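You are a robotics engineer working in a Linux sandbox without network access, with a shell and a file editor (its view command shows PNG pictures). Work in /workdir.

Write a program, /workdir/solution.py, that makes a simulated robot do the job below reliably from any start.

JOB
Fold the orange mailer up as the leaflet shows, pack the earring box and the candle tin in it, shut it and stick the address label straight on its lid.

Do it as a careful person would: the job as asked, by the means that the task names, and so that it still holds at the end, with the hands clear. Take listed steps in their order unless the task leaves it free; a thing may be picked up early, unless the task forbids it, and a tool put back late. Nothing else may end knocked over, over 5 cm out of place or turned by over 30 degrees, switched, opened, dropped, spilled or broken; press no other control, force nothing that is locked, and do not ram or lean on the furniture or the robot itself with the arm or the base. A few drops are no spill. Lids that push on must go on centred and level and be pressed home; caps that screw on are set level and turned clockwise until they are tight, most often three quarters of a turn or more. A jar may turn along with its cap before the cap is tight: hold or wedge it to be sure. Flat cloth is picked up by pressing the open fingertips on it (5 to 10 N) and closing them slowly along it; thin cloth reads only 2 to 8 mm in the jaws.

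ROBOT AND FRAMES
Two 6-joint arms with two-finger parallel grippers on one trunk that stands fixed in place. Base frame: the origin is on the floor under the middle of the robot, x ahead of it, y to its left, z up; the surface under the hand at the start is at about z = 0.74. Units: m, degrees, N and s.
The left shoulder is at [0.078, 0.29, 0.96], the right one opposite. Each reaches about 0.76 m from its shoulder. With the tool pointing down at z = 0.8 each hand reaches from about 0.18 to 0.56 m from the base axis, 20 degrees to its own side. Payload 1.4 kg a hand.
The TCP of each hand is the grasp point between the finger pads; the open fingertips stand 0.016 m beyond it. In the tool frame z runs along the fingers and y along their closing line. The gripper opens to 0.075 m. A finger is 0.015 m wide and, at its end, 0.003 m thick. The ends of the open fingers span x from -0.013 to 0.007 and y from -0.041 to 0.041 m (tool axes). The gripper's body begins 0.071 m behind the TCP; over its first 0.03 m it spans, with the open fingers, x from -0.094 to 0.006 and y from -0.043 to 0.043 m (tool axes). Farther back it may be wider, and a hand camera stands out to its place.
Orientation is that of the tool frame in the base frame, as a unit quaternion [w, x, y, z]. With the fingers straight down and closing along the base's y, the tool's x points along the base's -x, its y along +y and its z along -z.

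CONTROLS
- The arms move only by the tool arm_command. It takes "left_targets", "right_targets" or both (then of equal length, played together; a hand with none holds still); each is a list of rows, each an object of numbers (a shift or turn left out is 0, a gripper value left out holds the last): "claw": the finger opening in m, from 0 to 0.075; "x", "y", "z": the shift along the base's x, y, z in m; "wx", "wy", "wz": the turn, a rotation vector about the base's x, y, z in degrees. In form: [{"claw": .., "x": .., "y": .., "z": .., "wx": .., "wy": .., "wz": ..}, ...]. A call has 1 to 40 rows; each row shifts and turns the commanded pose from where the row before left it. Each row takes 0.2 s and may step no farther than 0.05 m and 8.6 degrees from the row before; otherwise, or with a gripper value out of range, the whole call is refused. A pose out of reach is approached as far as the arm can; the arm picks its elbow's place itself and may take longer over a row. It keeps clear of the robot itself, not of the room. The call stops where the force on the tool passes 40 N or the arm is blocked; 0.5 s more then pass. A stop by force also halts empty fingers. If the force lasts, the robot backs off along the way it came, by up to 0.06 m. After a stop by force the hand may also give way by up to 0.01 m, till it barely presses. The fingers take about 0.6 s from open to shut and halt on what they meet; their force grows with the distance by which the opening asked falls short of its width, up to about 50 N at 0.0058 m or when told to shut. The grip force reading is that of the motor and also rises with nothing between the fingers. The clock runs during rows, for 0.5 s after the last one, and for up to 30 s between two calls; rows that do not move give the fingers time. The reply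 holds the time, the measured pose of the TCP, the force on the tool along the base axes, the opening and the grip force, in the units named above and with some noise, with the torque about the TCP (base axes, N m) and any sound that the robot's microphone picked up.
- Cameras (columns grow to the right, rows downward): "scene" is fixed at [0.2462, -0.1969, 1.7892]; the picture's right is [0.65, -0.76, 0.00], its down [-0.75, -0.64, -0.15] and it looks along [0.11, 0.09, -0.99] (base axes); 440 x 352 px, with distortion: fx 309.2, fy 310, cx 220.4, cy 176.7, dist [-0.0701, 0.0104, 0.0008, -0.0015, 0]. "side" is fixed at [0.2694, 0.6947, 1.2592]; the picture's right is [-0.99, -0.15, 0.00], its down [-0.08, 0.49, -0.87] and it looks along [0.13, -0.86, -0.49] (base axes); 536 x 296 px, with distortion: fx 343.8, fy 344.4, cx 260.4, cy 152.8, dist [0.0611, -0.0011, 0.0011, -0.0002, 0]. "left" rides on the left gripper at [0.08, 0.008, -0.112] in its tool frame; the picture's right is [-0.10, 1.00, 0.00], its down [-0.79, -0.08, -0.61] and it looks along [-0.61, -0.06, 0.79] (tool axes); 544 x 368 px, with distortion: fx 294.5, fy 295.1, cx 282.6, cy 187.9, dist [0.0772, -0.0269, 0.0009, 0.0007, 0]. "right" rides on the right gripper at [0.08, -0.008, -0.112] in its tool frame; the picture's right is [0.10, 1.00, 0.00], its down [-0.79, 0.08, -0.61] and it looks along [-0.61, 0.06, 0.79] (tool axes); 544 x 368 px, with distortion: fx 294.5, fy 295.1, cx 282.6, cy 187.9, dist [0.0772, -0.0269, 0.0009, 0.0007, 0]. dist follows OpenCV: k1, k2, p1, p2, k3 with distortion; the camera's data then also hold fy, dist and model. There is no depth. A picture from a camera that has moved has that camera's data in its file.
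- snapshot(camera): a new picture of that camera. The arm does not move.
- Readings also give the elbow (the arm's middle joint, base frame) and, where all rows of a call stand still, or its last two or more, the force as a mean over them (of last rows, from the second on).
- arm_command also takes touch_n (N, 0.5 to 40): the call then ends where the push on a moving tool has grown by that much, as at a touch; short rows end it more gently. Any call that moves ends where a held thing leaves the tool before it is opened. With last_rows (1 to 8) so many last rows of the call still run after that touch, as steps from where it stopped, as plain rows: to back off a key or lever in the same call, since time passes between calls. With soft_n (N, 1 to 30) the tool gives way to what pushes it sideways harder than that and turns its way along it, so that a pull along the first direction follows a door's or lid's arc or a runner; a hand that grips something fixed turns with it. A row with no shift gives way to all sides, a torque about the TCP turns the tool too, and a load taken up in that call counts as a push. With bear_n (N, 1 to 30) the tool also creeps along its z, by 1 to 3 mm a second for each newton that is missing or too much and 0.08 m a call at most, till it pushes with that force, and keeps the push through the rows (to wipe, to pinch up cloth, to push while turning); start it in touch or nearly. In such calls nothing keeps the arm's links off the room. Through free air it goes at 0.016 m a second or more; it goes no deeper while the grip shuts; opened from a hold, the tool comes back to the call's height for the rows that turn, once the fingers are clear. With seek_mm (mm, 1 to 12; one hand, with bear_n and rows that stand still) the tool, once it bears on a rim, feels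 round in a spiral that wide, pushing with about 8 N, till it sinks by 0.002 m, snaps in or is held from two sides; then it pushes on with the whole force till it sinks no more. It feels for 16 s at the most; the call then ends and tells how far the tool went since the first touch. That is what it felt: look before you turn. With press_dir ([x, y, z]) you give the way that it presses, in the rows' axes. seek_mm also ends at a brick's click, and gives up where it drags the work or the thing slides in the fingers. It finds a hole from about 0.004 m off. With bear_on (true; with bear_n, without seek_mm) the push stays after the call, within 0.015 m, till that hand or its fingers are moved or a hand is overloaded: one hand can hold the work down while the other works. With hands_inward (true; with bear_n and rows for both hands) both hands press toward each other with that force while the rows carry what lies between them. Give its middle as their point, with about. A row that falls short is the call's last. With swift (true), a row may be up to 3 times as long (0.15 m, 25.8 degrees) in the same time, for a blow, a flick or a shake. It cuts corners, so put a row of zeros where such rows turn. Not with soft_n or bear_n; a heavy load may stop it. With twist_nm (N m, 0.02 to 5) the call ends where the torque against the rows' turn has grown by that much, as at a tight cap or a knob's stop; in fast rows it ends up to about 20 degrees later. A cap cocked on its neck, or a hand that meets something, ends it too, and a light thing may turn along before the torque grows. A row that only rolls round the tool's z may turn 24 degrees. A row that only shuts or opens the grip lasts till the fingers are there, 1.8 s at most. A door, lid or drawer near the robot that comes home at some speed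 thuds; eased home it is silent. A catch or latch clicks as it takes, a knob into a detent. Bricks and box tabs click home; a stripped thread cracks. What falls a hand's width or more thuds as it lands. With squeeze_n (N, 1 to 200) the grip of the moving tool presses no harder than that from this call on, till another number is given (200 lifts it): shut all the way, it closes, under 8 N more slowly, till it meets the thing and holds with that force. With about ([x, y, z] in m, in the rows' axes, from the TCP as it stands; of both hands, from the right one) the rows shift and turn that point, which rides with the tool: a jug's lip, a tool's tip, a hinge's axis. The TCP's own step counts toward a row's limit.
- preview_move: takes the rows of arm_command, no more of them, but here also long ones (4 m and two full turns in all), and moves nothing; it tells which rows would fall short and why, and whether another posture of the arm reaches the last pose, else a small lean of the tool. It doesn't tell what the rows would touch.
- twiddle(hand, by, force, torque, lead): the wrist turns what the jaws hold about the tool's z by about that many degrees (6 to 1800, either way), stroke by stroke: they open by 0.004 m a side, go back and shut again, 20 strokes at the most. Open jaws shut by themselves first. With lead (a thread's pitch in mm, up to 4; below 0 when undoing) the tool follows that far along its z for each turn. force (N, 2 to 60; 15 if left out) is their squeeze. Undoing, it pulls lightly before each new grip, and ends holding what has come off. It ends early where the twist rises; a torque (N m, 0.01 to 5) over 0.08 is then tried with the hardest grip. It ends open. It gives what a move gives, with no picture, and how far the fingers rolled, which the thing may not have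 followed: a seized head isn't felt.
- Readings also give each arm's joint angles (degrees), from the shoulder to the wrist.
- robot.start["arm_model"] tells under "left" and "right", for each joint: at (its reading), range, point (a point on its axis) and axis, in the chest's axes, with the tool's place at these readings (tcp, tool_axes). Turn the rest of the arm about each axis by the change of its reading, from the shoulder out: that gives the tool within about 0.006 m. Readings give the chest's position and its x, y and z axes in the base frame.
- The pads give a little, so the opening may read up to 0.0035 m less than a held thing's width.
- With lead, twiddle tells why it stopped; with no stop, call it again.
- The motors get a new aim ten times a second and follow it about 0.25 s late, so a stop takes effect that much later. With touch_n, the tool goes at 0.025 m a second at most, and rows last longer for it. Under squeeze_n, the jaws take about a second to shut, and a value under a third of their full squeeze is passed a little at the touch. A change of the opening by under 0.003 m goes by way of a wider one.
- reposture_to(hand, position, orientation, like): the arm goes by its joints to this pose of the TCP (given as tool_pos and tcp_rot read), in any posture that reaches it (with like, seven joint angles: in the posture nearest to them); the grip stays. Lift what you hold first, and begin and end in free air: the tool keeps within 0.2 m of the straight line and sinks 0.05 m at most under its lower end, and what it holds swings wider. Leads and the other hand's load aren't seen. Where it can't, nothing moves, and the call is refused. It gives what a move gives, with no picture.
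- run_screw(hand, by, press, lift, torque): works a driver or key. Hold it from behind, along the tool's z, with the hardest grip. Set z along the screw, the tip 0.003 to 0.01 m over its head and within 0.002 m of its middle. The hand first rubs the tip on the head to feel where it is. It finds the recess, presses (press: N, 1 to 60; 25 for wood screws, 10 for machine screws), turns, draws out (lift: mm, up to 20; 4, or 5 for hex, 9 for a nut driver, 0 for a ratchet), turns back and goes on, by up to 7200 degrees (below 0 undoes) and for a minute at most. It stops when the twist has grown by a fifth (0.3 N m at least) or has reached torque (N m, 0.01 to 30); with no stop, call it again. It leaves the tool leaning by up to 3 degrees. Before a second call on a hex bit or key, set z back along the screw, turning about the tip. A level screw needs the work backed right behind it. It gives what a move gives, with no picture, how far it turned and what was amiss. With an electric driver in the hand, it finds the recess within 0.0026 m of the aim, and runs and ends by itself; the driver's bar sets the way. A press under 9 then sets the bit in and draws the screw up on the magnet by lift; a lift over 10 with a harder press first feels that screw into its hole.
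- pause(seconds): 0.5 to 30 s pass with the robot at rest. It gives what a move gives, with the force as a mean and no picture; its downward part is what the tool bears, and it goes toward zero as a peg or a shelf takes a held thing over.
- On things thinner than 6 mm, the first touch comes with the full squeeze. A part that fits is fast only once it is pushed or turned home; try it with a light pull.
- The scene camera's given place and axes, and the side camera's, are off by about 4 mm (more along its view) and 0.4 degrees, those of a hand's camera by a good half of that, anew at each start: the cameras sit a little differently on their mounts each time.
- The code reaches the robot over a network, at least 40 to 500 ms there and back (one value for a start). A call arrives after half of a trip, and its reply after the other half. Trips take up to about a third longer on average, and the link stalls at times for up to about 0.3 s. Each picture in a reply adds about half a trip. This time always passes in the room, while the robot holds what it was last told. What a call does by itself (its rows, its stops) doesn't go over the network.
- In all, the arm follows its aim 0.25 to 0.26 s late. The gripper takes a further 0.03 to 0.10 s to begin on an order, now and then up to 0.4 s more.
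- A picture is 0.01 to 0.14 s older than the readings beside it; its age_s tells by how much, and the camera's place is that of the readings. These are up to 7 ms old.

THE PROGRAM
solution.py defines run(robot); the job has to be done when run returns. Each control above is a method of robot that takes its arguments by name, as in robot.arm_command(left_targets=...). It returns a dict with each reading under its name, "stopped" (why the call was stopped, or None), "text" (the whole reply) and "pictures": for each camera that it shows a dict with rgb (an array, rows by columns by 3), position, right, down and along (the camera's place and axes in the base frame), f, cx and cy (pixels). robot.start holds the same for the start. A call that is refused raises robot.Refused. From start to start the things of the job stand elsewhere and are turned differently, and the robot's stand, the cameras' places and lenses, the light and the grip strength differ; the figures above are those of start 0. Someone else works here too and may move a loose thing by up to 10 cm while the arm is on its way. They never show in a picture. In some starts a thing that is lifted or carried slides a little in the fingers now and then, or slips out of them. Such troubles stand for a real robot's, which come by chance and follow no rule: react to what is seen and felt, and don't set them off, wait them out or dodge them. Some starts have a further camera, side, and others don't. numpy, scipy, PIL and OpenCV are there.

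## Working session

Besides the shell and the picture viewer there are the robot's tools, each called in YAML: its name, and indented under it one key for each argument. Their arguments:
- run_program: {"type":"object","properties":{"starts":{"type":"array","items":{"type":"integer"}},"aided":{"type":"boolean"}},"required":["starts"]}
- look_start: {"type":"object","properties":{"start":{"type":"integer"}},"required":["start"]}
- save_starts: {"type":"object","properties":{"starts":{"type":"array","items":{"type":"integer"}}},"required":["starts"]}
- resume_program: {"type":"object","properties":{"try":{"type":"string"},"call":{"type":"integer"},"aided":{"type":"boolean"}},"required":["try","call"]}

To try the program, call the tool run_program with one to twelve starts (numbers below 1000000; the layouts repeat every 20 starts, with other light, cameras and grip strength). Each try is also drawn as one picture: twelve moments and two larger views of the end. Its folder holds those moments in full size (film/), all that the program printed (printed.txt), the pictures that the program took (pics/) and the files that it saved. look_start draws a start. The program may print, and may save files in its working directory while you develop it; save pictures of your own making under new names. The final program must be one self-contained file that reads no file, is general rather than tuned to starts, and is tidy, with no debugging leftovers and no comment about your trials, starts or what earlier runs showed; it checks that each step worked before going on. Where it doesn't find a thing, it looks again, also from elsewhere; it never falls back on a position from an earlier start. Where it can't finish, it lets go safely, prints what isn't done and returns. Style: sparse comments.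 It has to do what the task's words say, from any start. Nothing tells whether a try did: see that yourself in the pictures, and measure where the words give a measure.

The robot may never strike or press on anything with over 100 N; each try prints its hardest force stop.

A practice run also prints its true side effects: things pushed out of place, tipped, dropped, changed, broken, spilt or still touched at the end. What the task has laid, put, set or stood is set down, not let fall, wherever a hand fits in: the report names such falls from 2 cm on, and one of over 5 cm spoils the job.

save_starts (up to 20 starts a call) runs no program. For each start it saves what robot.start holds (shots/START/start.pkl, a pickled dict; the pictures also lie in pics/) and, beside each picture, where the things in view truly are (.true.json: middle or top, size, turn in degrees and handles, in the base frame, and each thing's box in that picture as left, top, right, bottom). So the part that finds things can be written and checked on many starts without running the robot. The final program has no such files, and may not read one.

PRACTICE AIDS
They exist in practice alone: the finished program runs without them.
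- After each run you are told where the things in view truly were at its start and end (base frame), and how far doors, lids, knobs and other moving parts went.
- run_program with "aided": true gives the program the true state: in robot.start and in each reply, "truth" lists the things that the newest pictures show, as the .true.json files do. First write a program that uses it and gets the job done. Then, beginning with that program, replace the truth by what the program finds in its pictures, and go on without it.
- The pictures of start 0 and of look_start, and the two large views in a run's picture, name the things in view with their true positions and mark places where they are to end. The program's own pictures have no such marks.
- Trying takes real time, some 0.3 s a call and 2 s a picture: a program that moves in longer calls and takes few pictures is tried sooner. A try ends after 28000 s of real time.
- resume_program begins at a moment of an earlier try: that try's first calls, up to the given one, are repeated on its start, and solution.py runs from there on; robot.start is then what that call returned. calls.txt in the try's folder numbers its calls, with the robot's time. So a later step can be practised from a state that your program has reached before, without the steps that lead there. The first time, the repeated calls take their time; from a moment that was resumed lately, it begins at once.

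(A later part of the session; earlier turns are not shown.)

run_program:
  starts: [63,66,58,59,50,60,61,69,51,47]
  aided: true

```text
start 63: the program ran to its end; ended at 1173 s after 639 calls; force stops 0; side effects: none; picture: runs/082_start63/film.png
truly, at the start (base frame, m): orange mailer middle [0.395, -0.127, 0.741], turned 54.0 degrees; earring box middle [0.526, 0.298, 0.748], turned 3.0 degrees; orange mailer inside top [0.392, -0.125, 0.743], turned 54.0 degrees; candle tin middle [0.352, 0.142, 0.748], turned -50.0 degrees; address label middle [0.501, -0.37, 0.815], turned -57.0 degrees; orange mailer left outer wall middle [0.328, -0.218, 0.741], turned to -0.0 degrees (shut 90.0, open 0.0); orange mailer left wall top middle [0.309, -0.244, 0.741], turned to -0.0 degrees (shut 90.0, open 0.0); orange mailer left back ear middle [0.271, -0.163, 0.741], turned to 0.0 degrees (shut 90.0, open 0.0); orange mailer left front ear middle [0.398, -0.257, 0.741], turned to -0.0 degrees (shut 90.0, open 0.0); orange mailer left inner wall middle [0.291, -0.269, 0.741], turned to 0.0 degrees (shut 90.0, open 0.0); chimney middle [0.409, 0.455, 0.76], turned -90.0 degrees; chimney middle [0.409, 0.505, 0.76], turned -90.0 degrees; orange mailer back wall middle [0.33, -0.08, 0.741], turned to -0.0 degrees (shut 90.0, open 0.0); orange mailer front wall middle [0.46, -0.175, 0.741], turned to 0.0 degrees (shut 90.0, open 0.0); roof bat middle [0.467, 0.475, 0.775], turned -90.0 degrees; gravestone middle [0.409, 0.57, 0.766], turned -90.0 degrees
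truly, at the end (base frame, m): orange mailer middle [0.399, -0.08, 0.741], turned -64.0 degrees; earring box middle [0.409, -0.108, 0.751], turned 25.0 degrees; orange mailer inside top [0.402, -0.078, 0.743], turned -64.0 degrees; candle tin middle [0.38, -0.053, 0.751], turned -24.0 degrees; address label middle [0.411, -0.09, 0.799], turned -63.0 degrees; orange mailer front wall middle [0.352, -0.103, 0.77], turned to 88.8 degrees (shut 90.0, open 0.0); orange mailer tuck flap middle [0.355, -0.102, 0.769], turned to 88.2 degrees (shut 90.0, open 0.0); orange mailer right front ear middle [0.408, -0.165, 0.77], turned to 89.4 degrees (shut 90.0, open 0.0); orange mailer lid middle [0.399, -0.08, 0.797], turned to 91.3 degrees (shut 90.0, open 0.0); orange mailer right wall top middle [0.435, -0.152, 0.799], turned to 93.5 degrees (shut 90.0, open 0.0); orange mailer left front ear middle [0.337, -0.021, 0.77], turned to 89.4 degrees (shut 90.0, open 0.0); orange mailer right lid wing middle [0.43, -0.14, 0.777], turned to 103.1 degrees (shut 90.0, open 0.0); orange mailer left wall top middle [0.363, -0.008, 0.799], turned to 92.4 degrees (shut 90.0, open 0.0); orange mailer right inner wall middle [0.433, -0.148, 0.771], turned to 85.8 degrees (shut 90.0, open 0.0); orange mailer right outer wall middle [0.436, -0.155, 0.771], turned to 89.5 degrees (shut 90.0, open 0.0); orange mailer left lid wing middle [0.369, -0.018, 0.776], turned to 98.8 degrees (shut 90.0, open 0.0)
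truly, parts that move: orange mailer left outer wall turns from 90 (shut) to 0 (open) degrees: -0 at the start, -0.9 to 90.4 on the way, 89.5 at the end; orange mailer left wall top turns from 90 (shut) to 0 (open) degrees: -0 at the start, -0.1 to 98.3 on the way, 92.4 at the end; orange mailer left back ear turns from 90 (shut) to 0 (open) degrees: 0 at the start, -0.7 to 151.6 on the way, 89.5 at the end; orange mailer left front ear turns from 90 (shut) to 0 (open) degrees: -0 at the start, -0 to 161.1 on the way, 89.4 at the end; orange mailer left inner wall turns from 90 (shut) to 0 (open) degrees: 0 at the start, 0 to 105.1 on the way, 86.9 at the end; orange mailer back wall turns from 90 (shut) to 0 (open) degrees: -0 at the start, -0 to 138.4 on the way, 91.3 at the end; orange mailer front wall turns from 90 (shut) to 0 (open) degrees: 0 at the start, 0 to 104.9 on the way, 88.8 at the end; orange mailer left lid wing turns from 90 (shut) to 0 (open) degrees: -0 at the start, -1.5 to 165.3 on the way, 98.8 at the end
reached the end

start 66: the program ran to its end; ended at 1176 s after 652 calls; force stops 0; side effects: none; picture: runs/082_start66/film.png
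truly, at the start (base frame, m): orange mailer middle [0.348, 0.02, 0.741], turned -101.0 degrees; earring box middle [0.346, 0.303, 0.748], turned 72.0 degrees; orange mailer inside top [0.351, 0.019, 0.743], turned -101.0 degrees; candle tin middle [0.461, 0.278, 0.748], turned 61.0 degrees; address label middle [0.534, -0.235, 0.815], turned -52.0 degrees; orange mailer right front ear middle [0.251, -0.066, 0.741], turned to -0.0 degrees (shut 90.0, open 0.0); orange mailer right outer wall middle [0.327, -0.09, 0.741], turned to -0.0 degrees (shut 90.0, open 0.0); orange mailer front wall middle [0.269, 0.035, 0.741], turned to 0.0 degrees (shut 90.0, open 0.0); orange mailer right wall top middle [0.321, -0.122, 0.741], turned to -0.0 degrees (shut 90.0, open 0.0); orange mailer right inner wall middle [0.315, -0.153, 0.741], turned to -0.0 degrees (shut 90.0, open 0.0); orange mailer right back ear middle [0.406, -0.095, 0.741], turned to 0.0 degrees (shut 90.0, open 0.0); orange mailer left inner wall middle [0.38, 0.193, 0.741], turned to -0.0 degrees (shut 90.0, open 0.0); orange mailer back wall middle [0.427, 0.005, 0.741], turned to -0.0 degrees (shut 90.0, open 0.0); orange mailer left wall top middle [0.374, 0.163, 0.741], turned to -0.0 degrees (shut 90.0, open 0.0); orange mailer left front ear middle [0.289, 0.135, 0.741], turned to -0.0 degrees (shut 90.0, open 0.0); orange mailer left outer wall middle [0.368, 0.131, 0.741], turned to -0.0 degrees (shut 90.0, open 0.0)
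truly, at the end (base frame, m): orange mailer middle [0.407, 0.018, 0.741], turned -63.0 degrees; earring box middle [0.416, -0.008, 0.751], turned 26.0 degrees; orange mailer inside top [0.41, 0.02, 0.743], turned -63.0 degrees; candle tin middle [0.382, 0.04, 0.751], turned 96.0 degrees; address label middle [0.42, 0.011, 0.799], turned -63.0 degrees; orange mailer left wall top middle [0.371, 0.09, 0.799], turned to 92.4 degrees (shut 90.0, open 0.0); orange mailer left front ear middle [0.344, 0.077, 0.77], turned to 89.4 degrees (shut 90.0, open 0.0); orange mailer left outer wall middle [0.369, 0.093, 0.771], turned to 89.5 degrees (shut 90.0, open 0.0); orange mailer left inner wall middle [0.372, 0.086, 0.771], turned to 86.9 degrees (shut 90.0, open 0.0); orange mailer left lid wing middle [0.377, 0.08, 0.776], turned to 98.8 degrees (shut 90.0, open 0.0); orange mailer left back ear middle [0.396, 0.103, 0.769], turned to 89.5 degrees (shut 90.0, open 0.0); orange mailer front wall middle [0.36, -0.005, 0.77], turned to 88.8 degrees (shut 90.0, open 0.0); orange mailer right front ear middle [0.416, -0.067, 0.77], turned to 89.4 degrees (shut 90.0, open 0.0); orange mailer lid middle [0.407, 0.018, 0.797], turned to 91.3 degrees (shut 90.0, open 0.0); orange mailer tuck flap middle [0.363, -0.004, 0.769], turned to 88.2 degrees (shut 90.0, open 0.0); orange mailer right wall top middle [0.443, -0.054, 0.799], turned to 92.4 degrees (shut 90.0, open 0.0)
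truly, parts that move: orange mailer right front ear turns from 90 (shut) to 0 (open) degrees: -0 at the start, -0 to 160.4 on the way, 89.4 at the end; orange mailer right outer wall turns from 90 (shut) to 0 (open) degrees: -0 at the start, -0.2 to 90.4 on the way, 89.5 at the end; orange mailer front wall turns from 90 (shut) to 0 (open) degrees: 0 at the start, 0 to 106.3 on the way, 88.8 at the end; orange mailer right wall top turns from 90 (shut) to 0 (open) degrees: -0 at the start, -0 to 94.3 on the way, 92.4 at the end; orange mailer right inner wall turns from 90 (shut) to 0 (open) degrees: -0 at the start, -0 to 110.4 on the way, 86.9 at the end; orange mailer right back ear turns from 90 (shut) to 0 (open) degrees: 0 at the start, -3.9 to 155 on the way, 89.5 at the end; orange mailer left inner wall turns from 90 (shut) to 0 (open) degrees: -0 at the start, -0 to 104.7 on the way, 86.9 at the end; orange mailer back wall turns from 90 (shut) to 0 (open) degrees: -0 at the start, -0 to 138 on the way, 91.3 at the end
reached the end

start 58: the program ran to its end; ended at 1028 s after 617 calls; force stops 0; side effects: none; picture: runs/082_start58/film.png
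truly, at the start (base frame, m): orange mailer middle [0.509, 0.044, 0.741], turned -155.0 degrees; earring box middle [0.462, 0.196, 0.748], turned -129.0 degrees; orange mailer inside top [0.51, 0.04, 0.743], turned -155.0 degrees; candle tin middle [0.495, 0.286, 0.748], turned -175.0 degrees; address label middle [0.524, -0.39, 0.815], turned -97.0 degrees; orange mailer right inner wall middle [0.35, -0.032, 0.741], turned to -0.0 degrees (shut 90.0, open 0.0); orange mailer right wall top middle [0.378, -0.019, 0.741], turned to -0.0 degrees (shut 90.0, open 0.0); orange mailer right front ear middle [0.382, 0.071, 0.741], turned to -0.0 degrees (shut 90.0, open 0.0); orange mailer right outer wall middle [0.407, -0.005, 0.741], turned to -0.0 degrees (shut 90.0, open 0.0); orange mailer right back ear middle [0.45, -0.072, 0.741], turned to 0.0 degrees (shut 90.0, open 0.0); orange mailer front wall middle [0.474, 0.116, 0.741], turned to 0.0 degrees (shut 90.0, open 0.0); orange mailer right lid wing middle [0.493, -0.141, 0.741], turned to 0.0 degrees (shut 90.0, open 0.0); orange mailer back wall middle [0.543, -0.029, 0.741], turned to -0.0 degrees (shut 90.0, open 0.0); orange mailer left front ear middle [0.567, 0.159, 0.741], turned to -0.0 degrees (shut 90.0, open 0.0); orange mailer lid middle [0.577, -0.1, 0.741], turned to -0.0 degrees (shut 90.0, open 0.0); orange mailer left outer wall middle [0.61, 0.092, 0.741], turned to -0.0 degrees (shut 90.0, open 0.0)
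truly, at the end (base frame, m): orange mailer middle [0.447, 0.044, 0.741], turned -77.0 degrees; earring box middle [0.444, 0.015, 0.751], turned 12.0 degrees; orange mailer inside top [0.451, 0.045, 0.743], turned -77.0 degrees; candle tin middle [0.43, 0.072, 0.751], turned -160.0 degrees; address label middle [0.452, 0.031, 0.803], turned -78.0 degrees; orange mailer left front ear middle [0.4, 0.116, 0.769], turned to 89.4 degrees (shut 90.0, open 0.0); orange mailer left wall top middle [0.429, 0.122, 0.799], turned to 93.0 degrees (shut 90.0, open 0.0); orange mailer left outer wall middle [0.428, 0.126, 0.771], turned to 89.5 degrees (shut 90.0, open 0.0); orange mailer left lid wing middle [0.43, 0.113, 0.78], turned to 93.6 degrees (shut 90.0, open 0.0); orange mailer left inner wall middle [0.43, 0.119, 0.771], turned to 86.3 degrees (shut 90.0, open 0.0); orange mailer tuck flap middle [0.399, 0.033, 0.776], turned to 92.2 degrees (shut 90.0, open 0.0); orange mailer front wall middle [0.396, 0.033, 0.77], turned to 88.9 degrees (shut 90.0, open 0.0); orange mailer left back ear middle [0.456, 0.129, 0.769], turned to 89.5 degrees (shut 90.0, open 0.0); orange mailer lid middle [0.447, 0.044, 0.801], turned to 87.3 degrees (shut 90.0, open 0.0); orange mailer right front ear middle [0.436, -0.04, 0.769], turned to 89.4 degrees (shut 90.0, open 0.0); orange mailer right wall top middle [0.465, -0.034, 0.799], turned to 93.1 degrees (shut 90.0, open 0.0)
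truly, parts that move: orange mailer right inner wall turns from 90 (shut) to 0 (open) degrees: -0 at the start, -0 to 109 on the way, 86.2 at the end; orange mailer right wall top turns from 90 (shut) to 0 (open) degrees: -0 at the start, -0 to 94.9 on the way, 93.1 at the end; orange mailer right front ear turns from 90 (shut) to 0 (open) degrees: -0 at the start, -0 to 162.4 on the way, 89.4 at the end; orange mailer right outer wall turns from 90 (shut) to 0 (open) degrees: -0 at the start, -0.2 to 90.4 on the way, 89.5 at the end; orange mailer right back ear turns from 90 (shut) to 0 (open) degrees: 0 at the start, -0.9 to 156.6 on the way, 89.5 at the end; orange mailer front wall turns from 90 (shut) to 0 (open) degrees: 0 at the start, 0 to 105.6 on the way, 88.9 at the end; orange mailer right lid wing turns from 90 (shut) to 0 (open) degrees: 0 at the start, 0 to 172 on the way, 103 at the end; orange mailer back wall turns from 90 (shut) to 0 (open) degrees: -0 at the start, -0 to 138 on the way, 91.3 at the end
a hand has met something on its way
reached the end

start 59: the program ran to its end; ended at 1186 s after 639 calls; force stops 0; side effects: none; picture: runs/082_start59/film.png
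truly, at the start (base frame, m): orange mailer middle [0.467, 0.064, 0.741], turned 93.0 degrees; earring box middle [0.345, 0.287, 0.748], turned -114.0 degrees; orange mailer inside top [0.463, 0.064, 0.743], turned 93.0 degrees; candle tin middle [0.44, 0.401, 0.748], turned -119.0 degrees; address label middle [0.467, -0.214, 0.815], turned -97.0 degrees; orange mailer left lid wing middle [0.312, -0.037, 0.741], turned to 0.0 degrees (shut 90.0, open 0.0); orange mailer tuck flap middle [0.233, 0.053, 0.741], turned to -0.0 degrees (shut 90.0, open 0.0); orange mailer lid middle [0.308, 0.056, 0.741], turned to -0.0 degrees (shut 90.0, open 0.0); orange mailer left back ear middle [0.393, -0.042, 0.741], turned to 0.0 degrees (shut 90.0, open 0.0); orange mailer right lid wing middle [0.303, 0.149, 0.741], turned to 0.0 degrees (shut 90.0, open 0.0); orange mailer right back ear middle [0.383, 0.163, 0.741], turned to 0.0 degrees (shut 90.0, open 0.0); orange mailer back wall middle [0.387, 0.06, 0.741], turned to -0.0 degrees (shut 90.0, open 0.0); orange mailer right inner wall middle [0.459, 0.24, 0.741], turned to -0.0 degrees (shut 90.0, open 0.0); orange mailer right wall top middle [0.46, 0.209, 0.741], turned to -0.0 degrees (shut 90.0, open 0.0); orange mailer left outer wall middle [0.473, -0.048, 0.741], turned to -0.0 degrees (shut 90.0, open 0.0); orange mailer left wall top middle [0.474, -0.081, 0.741], turned to -0.0 degrees (shut 90.0, open 0.0)
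truly, at the end (base frame, m): orange mailer middle [0.396, 0.015, 0.741], turned -70.0 degrees; earring box middle [0.402, -0.011, 0.751], turned -162.0 degrees; orange mailer inside top [0.4, 0.017, 0.743], turned -70.0 degrees; candle tin middle [0.387, 0.045, 0.751], turned -115.0 degrees; address label middle [0.405, 0.004, 0.799], turned -71.0 degrees; orange mailer left wall top middle [0.369, 0.091, 0.799], turned to 91.8 degrees (shut 90.0, open 0.0); orange mailer left front ear middle [0.342, 0.081, 0.769], turned to 89.4 degrees (shut 90.0, open 0.0); orange mailer left outer wall middle [0.368, 0.094, 0.771], turned to 89.5 degrees (shut 90.0, open 0.0); orange mailer left inner wall middle [0.371, 0.087, 0.771], turned to 87.5 degrees (shut 90.0, open 0.0); orange mailer left lid wing middle [0.374, 0.081, 0.776], turned to 97.9 degrees (shut 90.0, open 0.0); orange mailer left back ear middle [0.396, 0.1, 0.769], turned to 89.4 degrees (shut 90.0, open 0.0); orange mailer right front ear middle [0.395, -0.07, 0.769], turned to 89.4 degrees (shut 90.0, open 0.0); orange mailer front wall middle [0.347, -0.002, 0.77], turned to 89.1 degrees (shut 90.0, open 0.0); orange mailer right wall top middle [0.423, -0.06, 0.799], turned to 91.5 degrees (shut 90.0, open 0.0); orange mailer tuck flap middle [0.35, -0.001, 0.769], turned to 87.9 degrees (shut 90.0, open 0.0); orange mailer lid middle [0.397, 0.015, 0.797], turned to 91.7 degrees (shut 90.0, open 0.0)
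truly, parts that move: orange mailer left lid wing turns from 90 (shut) to 0 (open) degrees: 0 at the start, -0.9 to 164.1 on the way, 97.9 at the end; orange mailer tuck flap turns from 90 (shut) to 0 (open) degrees: -0 at the start, -0.3 to 117 on the way, 87.9 at the end; orange mailer lid turns from 90 (shut) to 0 (open) degrees: -0 at the start, -9 to 96.8 on the way, 91.7 at the end; orange mailer left back ear turns from 90 (shut) to 0 (open) degrees: 0 at the start, -5.2 to 151.2 on the way, 89.4 at the end; orange mailer right lid wing turns from 90 (shut) to 0 (open) degrees: 0 at the start, 0 to 172 on the way, 103.1 at the end; orange mailer right back ear turns from 90 (shut) to 0 (open) degrees: 0 at the start, -1.1 to 153.3 on the way, 89.4 at the end; orange mailer back wall turns from 90 (shut) to 0 (open) degrees: -0 at the start, -0.1 to 138.2 on the way, 91 at the end; orange mailer right inner wall turns from 90 (shut) to 0 (open) degrees: -0 at the start, -0 to 116.9 on the way, 87.8 at the end
reached the end

start 50: the program ran to its end; ended at 1159 s after 590 calls; force stops 0; side effects: none; picture: runs/082_start50/film.png
truly, at the start (base frame, m): orange mailer middle [0.466, 0.025, 0.741], turned 129.0 degrees; earring box middle [0.421, 0.339, 0.748], turned -159.0 degrees; orange mailer inside top [0.463, 0.022, 0.743], turned 129.0 degrees; candle tin middle [0.525, 0.221, 0.748], turned -77.0 degrees; address label middle [0.562, -0.357, 0.815], turned -62.0 degrees; orange mailer tuck flap middle [0.285, -0.124, 0.741], turned to -0.0 degrees (shut 90.0, open 0.0); orange mailer lid middle [0.343, -0.076, 0.741], turned to -0.0 degrees (shut 90.0, open 0.0); orange mailer left lid wing middle [0.402, -0.148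, 0.741], turned to 0.0 degrees (shut 90.0, open 0.0); orange mailer right lid wing middle [0.284, -0.004, 0.741], turned to 0.0 degrees (shut 90.0, open 0.0); orange mailer back wall middle [0.404, -0.026, 0.741], turned to -0.0 degrees (shut 90.0, open 0.0); orange mailer left back ear middle [0.47, -0.104, 0.741], turned to 0.0 degrees (shut 90.0, open 0.0); orange mailer right back ear middle [0.34, 0.054, 0.741], turned to 0.0 degrees (shut 90.0, open 0.0); chimney middle [0.409, 0.505, 0.76], turned -90.0 degrees; chimney middle [0.409, 0.555, 0.76], turned -90.0 degrees; roof bat middle [0.467, 0.525, 0.775], turned -90.0 degrees; gravestone middle [0.409, 0.62, 0.766], turned -90.0 degrees
truly, at the end (base frame, m): orange mailer middle [0.378, 0.016, 0.741], turned -51.0 degrees; earring box middle [0.394, -0.01, 0.751], turned -141.0 degrees; orange mailer inside top [0.381, 0.018, 0.743], turned -51.0 degrees; candle tin middle [0.359, 0.038, 0.751], turned -86.0 degrees; address label middle [0.389, 0.008, 0.799], turned -51.0 degrees; orange mailer left wall top middle [0.328, 0.078, 0.799], turned to 91.9 degrees (shut 90.0, open 0.0); orange mailer left outer wall middle [0.326, 0.081, 0.771], turned to 89.5 degrees (shut 90.0, open 0.0); orange mailer left front ear middle [0.305, 0.059, 0.769], turned to 89.4 degrees (shut 90.0, open 0.0); orange mailer left inner wall middle [0.33, 0.075, 0.771], turned to 87.4 degrees (shut 90.0, open 0.0); orange mailer left lid wing middle [0.335, 0.071, 0.776], turned to 95.3 degrees (shut 90.0, open 0.0); orange mailer left back ear middle [0.35, 0.096, 0.769], turned to 89.4 degrees (shut 90.0, open 0.0); orange mailer front wall middle [0.338, -0.017, 0.77], turned to 89.2 degrees (shut 90.0, open 0.0); orange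 mailer tuck flap middle [0.34, -0.015, 0.769], turned to 87.9 degrees (shut 90.0, open 0.0); orange mailer lid middle [0.379, 0.016, 0.797], turned to 91.6 degrees (shut 90.0, open 0.0); orange mailer right front ear middle [0.406, -0.065, 0.769], turned to 89.4 degrees (shut 90.0, open 0.0); orange mailer right wall top middle [0.429, -0.046, 0.799], turned to 91.3 degrees (shut 90.0, open 0.0)
truly, parts that move: orange mailer tuck flap turns from 90 (shut) to 0 (open) degrees: -0 at the start, -0.1 to 122.2 on the way, 87.9 at the end; orange mailer lid turns from 90 (shut) to 0 (open) degrees: -0 at the start, -11.9 to 94.4 on the way, 91.6 at the end; orange mailer left lid wing turns from 90 (shut) to 0 (open) degrees: 0 at the start, -1.1 to 159.8 on the way, 95.3 at the end; orange mailer right lid wing turns from 90 (shut) to 0 (open) degrees: 0 at the start, 0 to 172 on the way, 103.1 at the end; orange mailer back wall turns from 90 (shut) to 0 (open) degrees: -0 at the start, -0 to 138.3 on the way, 91.1 at the end; orange mailer left back ear turns from 90 (shut) to 0 (open) degrees: 0 at the start, -4.8 to 154.8 on the way, 89.4 at the end; orange mailer right back ear turns from 90 (shut) to 0 (open) degrees: 0 at the start, -0.9 to 154.2 on the way, 89.5 at the end; orange mailer right inner wall turns from 90 (shut) to 0 (open) degrees: -0 at the start, -0 to 119.3 on the way, 87.9 at the end
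reached the end

start 60: the program ran to its end; ended at 1326 s after 677 calls; force stops 0; side effects: none; picture: runs/082_start60/film.png
truly, at the start (base frame, m): orange mailer middle [0.478, -0.007, 0.741], turned -167.0 degrees; earring box middle [0.396, 0.225, 0.748], turned 75.0 degrees; orange mailer inside top [0.479, -0.011, 0.743], turned -167.0 degrees; candle tin middle [0.5, 0.194, 0.748], turned -84.0 degrees; address label middle [0.456, -0.447, 0.815], turned -67.0 degrees; orange mailer right front ear middle [0.36, 0.046, 0.741], turned to -0.0 degrees (shut 90.0, open 0.0); orange mailer right lid wing middle [0.425, -0.184, 0.741], turned to 0.0 degrees (shut 90.0, open 0.0); orange mailer right back ear middle [0.397, -0.108, 0.741], turned to 0.0 degrees (shut 90.0, open 0.0); orange mailer right inner wall middle [0.307, -0.048, 0.742], turned to 0.0 degrees (shut 90.0, open 0.0); orange mailer right wall top middle [0.337, -0.041, 0.742], turned to 0.0 degrees (shut 90.0, open 0.0); orange mailer front wall middle [0.46, 0.071, 0.741], turned to 0.0 degrees (shut 90.0, open 0.0); orange mailer right outer wall middle [0.369, -0.033, 0.742], turned to 0.0 degrees (shut 90.0, open 0.0); orange mailer lid middle [0.516, -0.162, 0.741], turned to -0.0 degrees (shut 90.0, open 0.0); orange mailer back wall middle [0.497, -0.086, 0.741], turned to -0.0 degrees (shut 90.0, open 0.0); orange mailer tuck flap middle [0.533, -0.235, 0.741], turned to 0.0 degrees (shut 90.0, open 0.0); orange mailer left front ear middle [0.559, 0.094, 0.741], turned to -0.0 degrees (shut 90.0, open 0.0)
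truly, at the end (base frame, m): orange mailer middle [0.42, -0.02, 0.741], turned -60.0 degrees; earring box middle [0.434, -0.048, 0.751], turned -150.0 degrees; orange mailer inside top [0.424, -0.018, 0.743], turned -60.0 degrees; candle tin middle [0.405, 0.0, 0.751], turned -47.0 degrees; address label middle [0.433, -0.029, 0.799], turned -60.0 degrees; orange mailer left wall top middle [0.38, 0.05, 0.799], turned to 92.7 degrees (shut 90.0, open 0.0); chimney middle [0.359, 0.405, 0.76], turned -90.0 degrees; orange mailer left front ear middle [0.355, 0.035, 0.77], turned to 89.4 degrees (shut 90.0, open 0.0); orange mailer left outer wall middle [0.379, 0.052, 0.771], turned to 89.5 degrees (shut 90.0, open 0.0); orange mailer front wall middle [0.375, -0.046, 0.77], turned to 88.8 degrees (shut 90.0, open 0.0); orange mailer tuck flap middle [0.378, -0.044, 0.769], turned to 88.2 degrees (shut 90.0, open 0.0); orange mailer left inner wall middle [0.382, 0.046, 0.771], turned to 86.6 degrees (shut 90.0, open 0.0); orange mailer left lid wing middle [0.388, 0.039, 0.777], turned to 103.1 degrees (shut 90.0, open 0.0); orange mailer left back ear middle [0.405, 0.064, 0.769], turned to 89.5 degrees (shut 90.0, open 0.0); orange mailer right front ear middle [0.434, -0.104, 0.77], turned to 89.4 degrees (shut 90.0, open 0.0); chimney middle [0.359, 0.455, 0.76], turned -90.0 degrees
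truly, parts that move: orange mailer right front ear turns from 90 (shut) to 0 (open) degrees: -0 at the start, -0 to 161.8 on the way, 89.4 at the end; orange mailer right lid wing turns from 90 (shut) to 0 (open) degrees: 0 at the start, 0 to 149.5 on the way, 89.3 at the end; orange mailer right back ear turns from 90 (shut) to 0 (open) degrees: 0 at the start, -1.1 to 156.3 on the way, 89.5 at the end; orange mailer right inner wall turns from 90 (shut) to 0 (open) degrees: 0 at the start, 0 to 109.4 on the way, 87.1 at the end; orange mailer right wall top turns from 90 (shut) to 0 (open) degrees: 0 at the start, 0 to 94.3 on the way, 92.2 at the end; orange mailer front wall turns from 90 (shut) to 0 (open) degrees: 0 at the start, 0 to 105.6 on the way, 88.8 at the end; orange mailer right outer wall turns from 90 (shut) to 0 (open) degrees: 0 at the start, -0.1 to 90.5 on the way, 89.5 at the end; orange mailer lid turns from 90 (shut) to 0 (open) degrees: -0 at the start, -10.5 to 94.7 on the way, 91.3 at the end
the label is not in front of the fingers
reached the end

start 61: the program ran to its end; ended at 1136 s after 621 calls; force stops 0; side effects: none; picture: runs/082_start61/film.png
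truly, at the start (base frame, m): orange mailer middle [0.514, 0.015, 0.741], turned 38.0 degrees; earring box middle [0.492, 0.439, 0.748], turned -172.0 degrees; orange mailer inside top [0.512, 0.019, 0.743], turned 38.0 degrees; candle tin middle [0.51, 0.315, 0.748], turned 132.0 degrees; address label middle [0.574, -0.257, 0.815], turned -78.0 degrees; orange mailer tuck flap middle [0.371, 0.201, 0.741], turned to -0.0 degrees (shut 90.0, open 0.0); orange mailer lid middle [0.417, 0.142, 0.741], turned to -0.0 degrees (shut 90.0, open 0.0); orange mailer left lid wing middle [0.343, 0.085, 0.741], turned to 0.0 degrees (shut 90.0, open 0.0); orange mailer right lid wing middle [0.491, 0.199, 0.741], turned to 0.0 degrees (shut 90.0, open 0.0); orange mailer back wall middle [0.465, 0.079, 0.741], turned to -0.0 degrees (shut 90.0, open 0.0); orange mailer left inner wall middle [0.375, -0.092, 0.741], turned to -0.0 degrees (shut 90.0, open 0.0); orange mailer left back ear middle [0.385, 0.016, 0.741], turned to 0.0 degrees (shut 90.0, open 0.0); orange mailer left wall top middle [0.4, -0.073, 0.741], turned to -0.0 degrees (shut 90.0, open 0.0); orange mailer left outer wall middle [0.425, -0.053, 0.741], turned to -0.0 degrees (shut 90.0, open 0.0); orange mailer right back ear middle [0.547, 0.14, 0.741], turned to 0.0 degrees (shut 90.0, open 0.0); orange mailer left front ear middle [0.482, -0.11, 0.741], turned to -0.0 degrees (shut 90.0, open 0.0)
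truly, at the end (base frame, m): orange mailer middle [0.446, 0.019, 0.741], turned -79.0 degrees; earring box middle [0.446, -0.015, 0.751], turned -167.0 degrees; orange mailer inside top [0.45, 0.019, 0.743], turned -79.0 degrees; candle tin middle [0.436, 0.045, 0.751], turned 146.0 degrees; address label middle [0.451, 0.011, 0.799], turned -79.0 degrees; orange mailer left front ear middle [0.402, 0.092, 0.77], turned to 89.4 degrees (shut 90.0, open 0.0); orange mailer left wall top middle [0.431, 0.097, 0.799], turned to 92.9 degrees (shut 90.0, open 0.0); orange mailer left outer wall middle [0.43, 0.101, 0.771], turned to 89.5 degrees (shut 90.0, open 0.0); orange mailer left inner wall middle [0.431, 0.094, 0.771], turned to 86.4 degrees (shut 90.0, open 0.0); orange mailer left lid wing middle [0.434, 0.087, 0.776], turned to 96.5 degrees (shut 90.0, open 0.0); orange mailer right front ear middle [0.432, -0.066, 0.77], turned to 89.4 degrees (shut 90.0, open 0.0); orange mailer front wall middle [0.395, 0.009, 0.77], turned to 88.8 degrees (shut 90.0, open 0.0); orange mailer left back ear middle [0.458, 0.103, 0.769], turned to 89.5 degrees (shut 90.0, open 0.0); orange mailer tuck flap middle [0.398, 0.009, 0.769], turned to 88.2 degrees (shut 90.0, open 0.0); orange mailer right wall top middle [0.461, -0.06, 0.799], turned to 93.1 degrees (shut 90.0, open 0.0); orange mailer lid middle [0.446, 0.019, 0.797], turned to 91.3 degrees (shut 90.0, open 0.0)
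truly, parts that move: orange mailer tuck flap turns from 90 (shut) to 0 (open) degrees: -0 at the start, -0.1 to 123.6 on the way, 88.2 at the end; orange mailer lid turns from 90 (shut) to 0 (open) degrees: -0 at the start, -11.3 to 93.4 on the way, 91.3 at the end; orange mailer left lid wing turns from 90 (shut) to 0 (open) degrees: 0 at the start, -0.2 to 161.9 on the way, 96.5 at the end; orange mailer right lid wing turns from 90 (shut) to 0 (open) degrees: 0 at the start, 0 to 172 on the way, 103.1 at the end; orange mailer back wall turns from 90 (shut) to 0 (open) degrees: -0 at the start, -0 to 138.3 on the way, 91.3 at the end; orange mailer left inner wall turns from 90 (shut) to 0 (open) degrees: -0 at the start, -0 to 108.8 on the way, 86.4 at the end; orange mailer left back ear turns from 90 (shut) to 0 (open) degrees: 0 at the start, -0.9 to 150.7 on the way, 89.5 at the end; orange mailer left wall top turns from 90 (shut) to 0 (open) degrees: -0 at the start, -0 to 98.1 on the way, 92.9 at the end
reached the end

start 69: the program ran to its end; ended at 357 s after 268 calls; force stops 0; side effects: none; picture: runs/082_start69/film.png
truly, at the start (base frame, m): orange mailer middle [0.498, -0.19, 0.741], turned 43.0 degrees; earring box middle [0.601, 0.15, 0.748], turned -114.0 degrees; orange mailer inside top [0.496, -0.187, 0.743], turned 43.0 degrees; candle tin middle [0.68, 0.036, 0.748], turned 120.0 degrees; address label middle [0.633, -0.391, 0.815], turned -123.0 degrees; orange mailer left inner wall middle [0.37, -0.311, 0.741], turned to -0.0 degrees (shut 90.0, open 0.0); orange mailer left wall top middle [0.393, -0.29, 0.741], turned to -0.0 degrees (shut 90.0, open 0.0); orange mailer left outer wall middle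 [0.416, -0.268, 0.741], turned to -0.0 degrees (shut 90.0, open 0.0); orange mailer left back ear middle [0.37, -0.203, 0.741], turned to 0.0 degrees (shut 90.0, open 0.0); orange mailer left front ear middle [0.478, -0.318, 0.741], turned to -0.0 degrees (shut 90.0, open 0.0); orange mailer left lid wing middle [0.321, -0.138, 0.741], turned to 0.0 degrees (shut 90.0, open 0.0); orange mailer back wall middle [0.443, -0.132, 0.741], turned to -0.0 degrees (shut 90.0, open 0.0); orange mailer front wall middle [0.553, -0.249, 0.741], turned to 0.0 degrees (shut 90.0, open 0.0); orange mailer lid middle [0.389, -0.074, 0.741], turned to -0.0 degrees (shut 90.0, open 0.0); chimney middle [0.509, 0.405, 0.76], turned -90.0 degrees; chimney middle [0.509, 0.455, 0.76], turned -90.0 degrees
truly, at the end (base frame, m): orange mailer middle [0.498, -0.19, 0.741], turned 43.0 degrees; earring box middle [0.601, 0.15, 0.748], turned -114.0 degrees; orange mailer inside top [0.496, -0.187, 0.743], turned 43.0 degrees; candle tin middle [0.68, 0.036, 0.748], turned 120.0 degrees; address label middle [0.633, -0.391, 0.815], turned -123.0 degrees; orange mailer left outer wall middle [0.416, -0.268, 0.741], turned to -0.0 degrees (shut 90.0, open 0.0); orange mailer left front ear middle [0.478, -0.318, 0.741], turned to -0.0 degrees (shut 90.0, open 0.0); orange mailer front wall middle [0.553, -0.249, 0.741], turned to 0.0 degrees (shut 90.0, open 0.0); orange mailer left wall top middle [0.393, -0.29, 0.741], turned to -0.0 degrees (shut 90.0, open 0.0); orange mailer left back ear middle [0.37, -0.203, 0.741], turned to 0.0 degrees (shut 90.0, open 0.0); orange mailer left inner wall middle [0.37, -0.311, 0.741], turned to -0.0 degrees (shut 90.0, open 0.0); orange mailer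 back wall middle [0.443, -0.132, 0.741], turned to -0.0 degrees (shut 90.0, open 0.0); orange mailer lid middle [0.389, -0.074, 0.741], turned to -0.0 degrees (shut 90.0, open 0.0); orange mailer right front ear middle [0.627, -0.178, 0.741], turned to -0.0 degrees (shut 90.0, open 0.0); orange mailer right outer wall middle [0.58, -0.113, 0.741], turned to -0.0 degrees (shut 90.0, open 0.0); orange mailer right lid wing middle [0.456, -0.01, 0.741], turned to 0.0 degrees (shut 90.0, open 0.0)
truly, parts that move: orange mailer left inner wall turns from 90 (shut) to 0 (open) degrees: -0 at the start, -0 to -0 on the way, -0 at the end; orange mailer left wall top turns from 90 (shut) to 0 (open) degrees: -0 at the start, -0 to -0 on the way, -0 at the end; orange mailer left outer wall turns from 90 (shut) to 0 (open) degrees: -0 at the start, -0 to -0 on the way, -0 at the end; orange mailer left back ear turns from 90 (shut) to 0 (open) degrees: 0 at the start, 0 to 0 on the way, 0 at the end; orange mailer left front ear turns from 90 (shut) to 0 (open) degrees: -0 at the start, -0 to -0 on the way, -0 at the end; orange mailer left lid wing turns from 90 (shut) to 0 (open) degrees: 0 at the start, 0 to 0 on the way, 0 at the end; orange mailer back wall turns from 90 (shut) to 0 (open) degrees: -0 at the start, -0 to -0 on the way, -0 at the end; orange mailer front wall turns from 90 (shut) to 0 (open) degrees: 0 at the start, 0 to 0 on the way, 0 at the end
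the earring box is not where it was
the earring box is not where it was
the earring box is not where it was
the earring box is not where it was
the earring box could not be set aside
the earring box is not where it was
the earring box is not where it was
the earring box is not where it was
the earring box is not where it was
the earring box could not be set aside
the earring box is not where it was
the earring box is not where it was
the earring box is not where it was
the earring box is not where it was
the earring box could not be set aside
the earring box is not where it was
the earring box is not where it was
the earring box is not where it was
the earring box is not where it was
the earring box could not be set aside
the earring box is not where it was
the earring box is not where it was
the earring box is not where it was
the earring box is not where it was
the earring box could not be set aside
the earring box is not where it was
the earring box is not where it was
the earring box is not where it was
the earring box is not where it was
the earring box could not be set aside
the mailer has not taken the fold
gave up at raising the back wall

start 51: the program ran to its end; ended at 1416 s after 687 calls; force stops 0; side effects: none; picture: runs/082_start51/film.png
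truly, at the start (base frame, m): orange mailer middle [0.372, 0.114, 0.741], turned -136.0 degrees; earring box middle [0.343, 0.383, 0.748], turned 75.0 degrees; orange mailer inside top [0.375, 0.111, 0.743], turned -136.0 degrees; candle tin middle [0.485, 0.355, 0.748], turned 147.0 degrees; address label middle [0.455, -0.201, 0.815], turned -94.0 degrees; orange mailer right wall top middle [0.267, 0.014, 0.741], turned to -0.0 degrees (shut 90.0, open 0.0); orange mailer right inner wall middle [0.244, -0.008, 0.741], turned to -0.0 degrees (shut 90.0, open 0.0); orange mailer right outer wall middle [0.291, 0.036, 0.741], turned to -0.0 degrees (shut 90.0, open 0.0); orange mailer right back ear middle [0.353, -0.014, 0.741], turned to 0.0 degrees (shut 90.0, open 0.0); orange mailer right front ear middle [0.243, 0.1, 0.741], turned to -0.0 degrees (shut 90.0, open 0.0); orange mailer front wall middle [0.317, 0.172, 0.741], turned to 0.0 degrees (shut 90.0, open 0.0); orange mailer left front ear middle [0.392, 0.242, 0.741], turned to -0.0 degrees (shut 90.0, open 0.0); orange mailer right lid wing middle [0.415, -0.066, 0.741], turned to 0.0 degrees (shut 90.0, open 0.0); orange mailer back wall middle [0.428, 0.055, 0.741], turned to -0.0 degrees (shut 90.0, open 0.0); orange mailer lid middle [0.482, -0.002, 0.741], turned to -0.0 degrees (shut 90.0, open 0.0); orange mailer left outer wall middle [0.454, 0.192, 0.741], turned to -0.0 degrees (shut 90.0, open 0.0)
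truly, at the end (base frame, m): orange mailer middle [0.421, 0.024, 0.741], turned -70.0 degrees; earring box middle [0.429, -0.006, 0.751], turned 22.0 degrees; orange mailer inside top [0.425, 0.025, 0.743], turned -70.0 degrees; candle tin middle [0.409, 0.05, 0.751], turned 100.0 degrees; address label middle [0.428, 0.013, 0.799], turned -70.0 degrees; orange mailer left wall top middle [0.393, 0.099, 0.799], turned to 90.7 degrees (shut 90.0, open 0.0); orange mailer left front ear middle [0.365, 0.089, 0.77], turned to 89.4 degrees (shut 90.0, open 0.0); orange mailer left outer wall middle [0.392, 0.102, 0.771], turned to 89.5 degrees (shut 90.0, open 0.0); orange mailer left inner wall middle [0.395, 0.095, 0.771], turned to 88.6 degrees (shut 90.0, open 0.0); orange mailer left lid wing middle [0.398, 0.088, 0.776], turned to 100.5 degrees (shut 90.0, open 0.0); orange mailer left back ear middle [0.42, 0.109, 0.769], turned to 89.5 degrees (shut 90.0, open 0.0); orange mailer right front ear middle [0.42, -0.062, 0.77], turned to 89.4 degrees (shut 90.0, open 0.0); orange mailer front wall middle [0.371, 0.006, 0.77], turned to 87.7 degrees (shut 90.0, open 0.0); orange mailer tuck flap middle [0.375, 0.007, 0.769], turned to 88.1 degrees (shut 90.0, open 0.0); orange mailer right wall top middle [0.448, -0.052, 0.8], turned to 90.2 degrees (shut 90.0, open 0.0); orange mailer lid middle [0.421, 0.024, 0.797], turned to 91.4 degrees (shut 90.0, open 0.0)
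truly, parts that move: orange mailer right wall top turns from 90 (shut) to 0 (open) degrees: -0 at the start, -1 to 91.4 on the way, 90.2 at the end; orange mailer right inner wall turns from 90 (shut) to 0 (open) degrees: -0 at the start, -0.8 to 106.4 on the way, 89.1 at the end; orange mailer right outer wall turns from 90 (shut) to 0 (open) degrees: -0 at the start, -0.4 to 90.4 on the way, 89.5 at the end; orange mailer right back ear turns from 90 (shut) to 0 (open) degrees: 0 at the start, -1 to 153.2 on the way, 89.5 at the end; orange mailer right front ear turns from 90 (shut) to 0 (open) degrees: -0 at the start, -0 to 162.8 on the way, 89.4 at the end; orange mailer front wall turns from 90 (shut) to 0 (open) degrees: 0 at the start, 0 to 105.6 on the way, 87.7 at the end; orange mailer left front ear turns from 90 (shut) to 0 (open) degrees: -0 at the start, -0 to 161.6 on the way, 89.4 at the end; orange mailer right lid wing turns from 90 (shut) to 0 (open) degrees: 0 at the start, 0 to 172 on the way, 103.1 at the end
a move was stopped: out of reach
reached the end

start 47: the program ran to its end; ended at 1144 s after 659 calls; force stops 0; side effects: none; picture: runs/082_start47/film.png
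truly, at the start (base frame, m): orange mailer middle [0.339, -0.036, 0.741], turned -99.0 degrees; earring box middle [0.455, 0.224, 0.748], turned 114.0 degrees; orange mailer inside top [0.343, -0.036, 0.743], turned -99.0 degrees; candle tin middle [0.361, 0.219, 0.748], turned 85.0 degrees; address label middle [0.435, -0.358, 0.815], turned -76.0 degrees; orange mailer left inner wall middle [0.368, 0.138, 0.741], turned to -0.0 degrees (shut 90.0, open 0.0); orange mailer left wall top middle [0.363, 0.107, 0.741], turned to -0.0 degrees (shut 90.0, open 0.0); orange mailer left outer wall middle [0.358, 0.075, 0.741], turned to -0.0 degrees (shut 90.0, open 0.0); orange mailer left front ear middle [0.278, 0.078, 0.741], turned to -0.0 degrees (shut 90.0, open 0.0); orange mailer left back ear middle [0.434, 0.052, 0.741], turned to 0.0 degrees (shut 90.0, open 0.0); orange mailer right front ear middle [0.245, -0.124, 0.741], turned to -0.0 degrees (shut 90.0, open 0.0); orange mailer front wall middle [0.26, -0.022, 0.741], turned to 0.0 degrees (shut 90.0, open 0.0); orange mailer right outer wall middle [0.321, -0.147, 0.741], turned to -0.0 degrees (shut 90.0, open 0.0); chimney middle [0.359, 0.405, 0.76], turned -90.0 degrees; orange mailer right wall top middle [0.316, -0.178, 0.741], turned to -0.0 degrees (shut 90.0, open 0.0); roof bat middle [0.417, 0.425, 0.775], turned -90.0 degrees
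truly, at the end (base frame, m): orange mailer middle [0.408, 0.02, 0.741], turned -72.0 degrees; earring box middle [0.411, -0.011, 0.751], turned -163.0 degrees; orange mailer inside top [0.412, 0.021, 0.743], turned -72.0 degrees; candle tin middle [0.391, 0.046, 0.751], turned 38.0 degrees; address label middle [0.415, 0.006, 0.799], turned -73.0 degrees; orange mailer left wall top middle [0.383, 0.096, 0.799], turned to 91.7 degrees (shut 90.0, open 0.0); orange mailer left front ear middle [0.355, 0.087, 0.77], turned to 89.4 degrees (shut 90.0, open 0.0); orange mailer left outer wall middle [0.382, 0.1, 0.771], turned to 89.5 degrees (shut 90.0, open 0.0); orange mailer left inner wall middle [0.384, 0.093, 0.771], turned to 87.6 degrees (shut 90.0, open 0.0); orange mailer left lid wing middle [0.387, 0.086, 0.776], turned to 97.3 degrees (shut 90.0, open 0.0); chimney middle [0.359, 0.405, 0.76], turned -90.0 degrees; orange mailer left back ear middle [0.41, 0.105, 0.769], turned to 89.5 degrees (shut 90.0, open 0.0); orange mailer right front ear middle [0.405, -0.065, 0.77], turned to 89.4 degrees (shut 90.0, open 0.0); orange mailer front wall middle [0.359, 0.004, 0.77], turned to 88.8 degrees (shut 90.0, open 0.0); orange mailer tuck flap middle [0.362, 0.005, 0.769], turned to 88.2 degrees (shut 90.0, open 0.0); orange mailer lid middle [0.408, 0.02, 0.797], turned to 91.3 degrees (shut 90.0, open 0.0)
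truly, parts that move: orange mailer left inner wall turns from 90 (shut) to 0 (open) degrees: -0 at the start, -0 to 105.8 on the way, 87.6 at the end; orange mailer left wall top turns from 90 (shut) to 0 (open) degrees: -0 at the start, -0 to 98.2 on the way, 91.7 at the end; orange mailer left outer wall turns from 90 (shut) to 0 (open) degrees: -0 at the start, -0.3 to 90.4 on the way, 89.5 at the end; orange mailer left front ear turns from 90 (shut) to 0 (open) degrees: -0 at the start, -0 to 161.2 on the way, 89.4 at the end; orange mailer left back ear turns from 90 (shut) to 0 (open) degrees: 0 at the start, 0 to 151.2 on the way, 89.5 at the end; orange mailer right front ear turns from 90 (shut) to 0 (open) degrees: -0 at the start, -0 to 163 on the way, 89.4 at the end; orange mailer front wall turns from 90 (shut) to 0 (open) degrees: 0 at the start, -0.1 to 105.4 on the way, 88.8 at the end; orange mailer right outer wall turns from 90 (shut) to 0 (open) degrees: -0 at the start, -0.3 to 90.5 on the way, 89.5 at the end
reached the end
```

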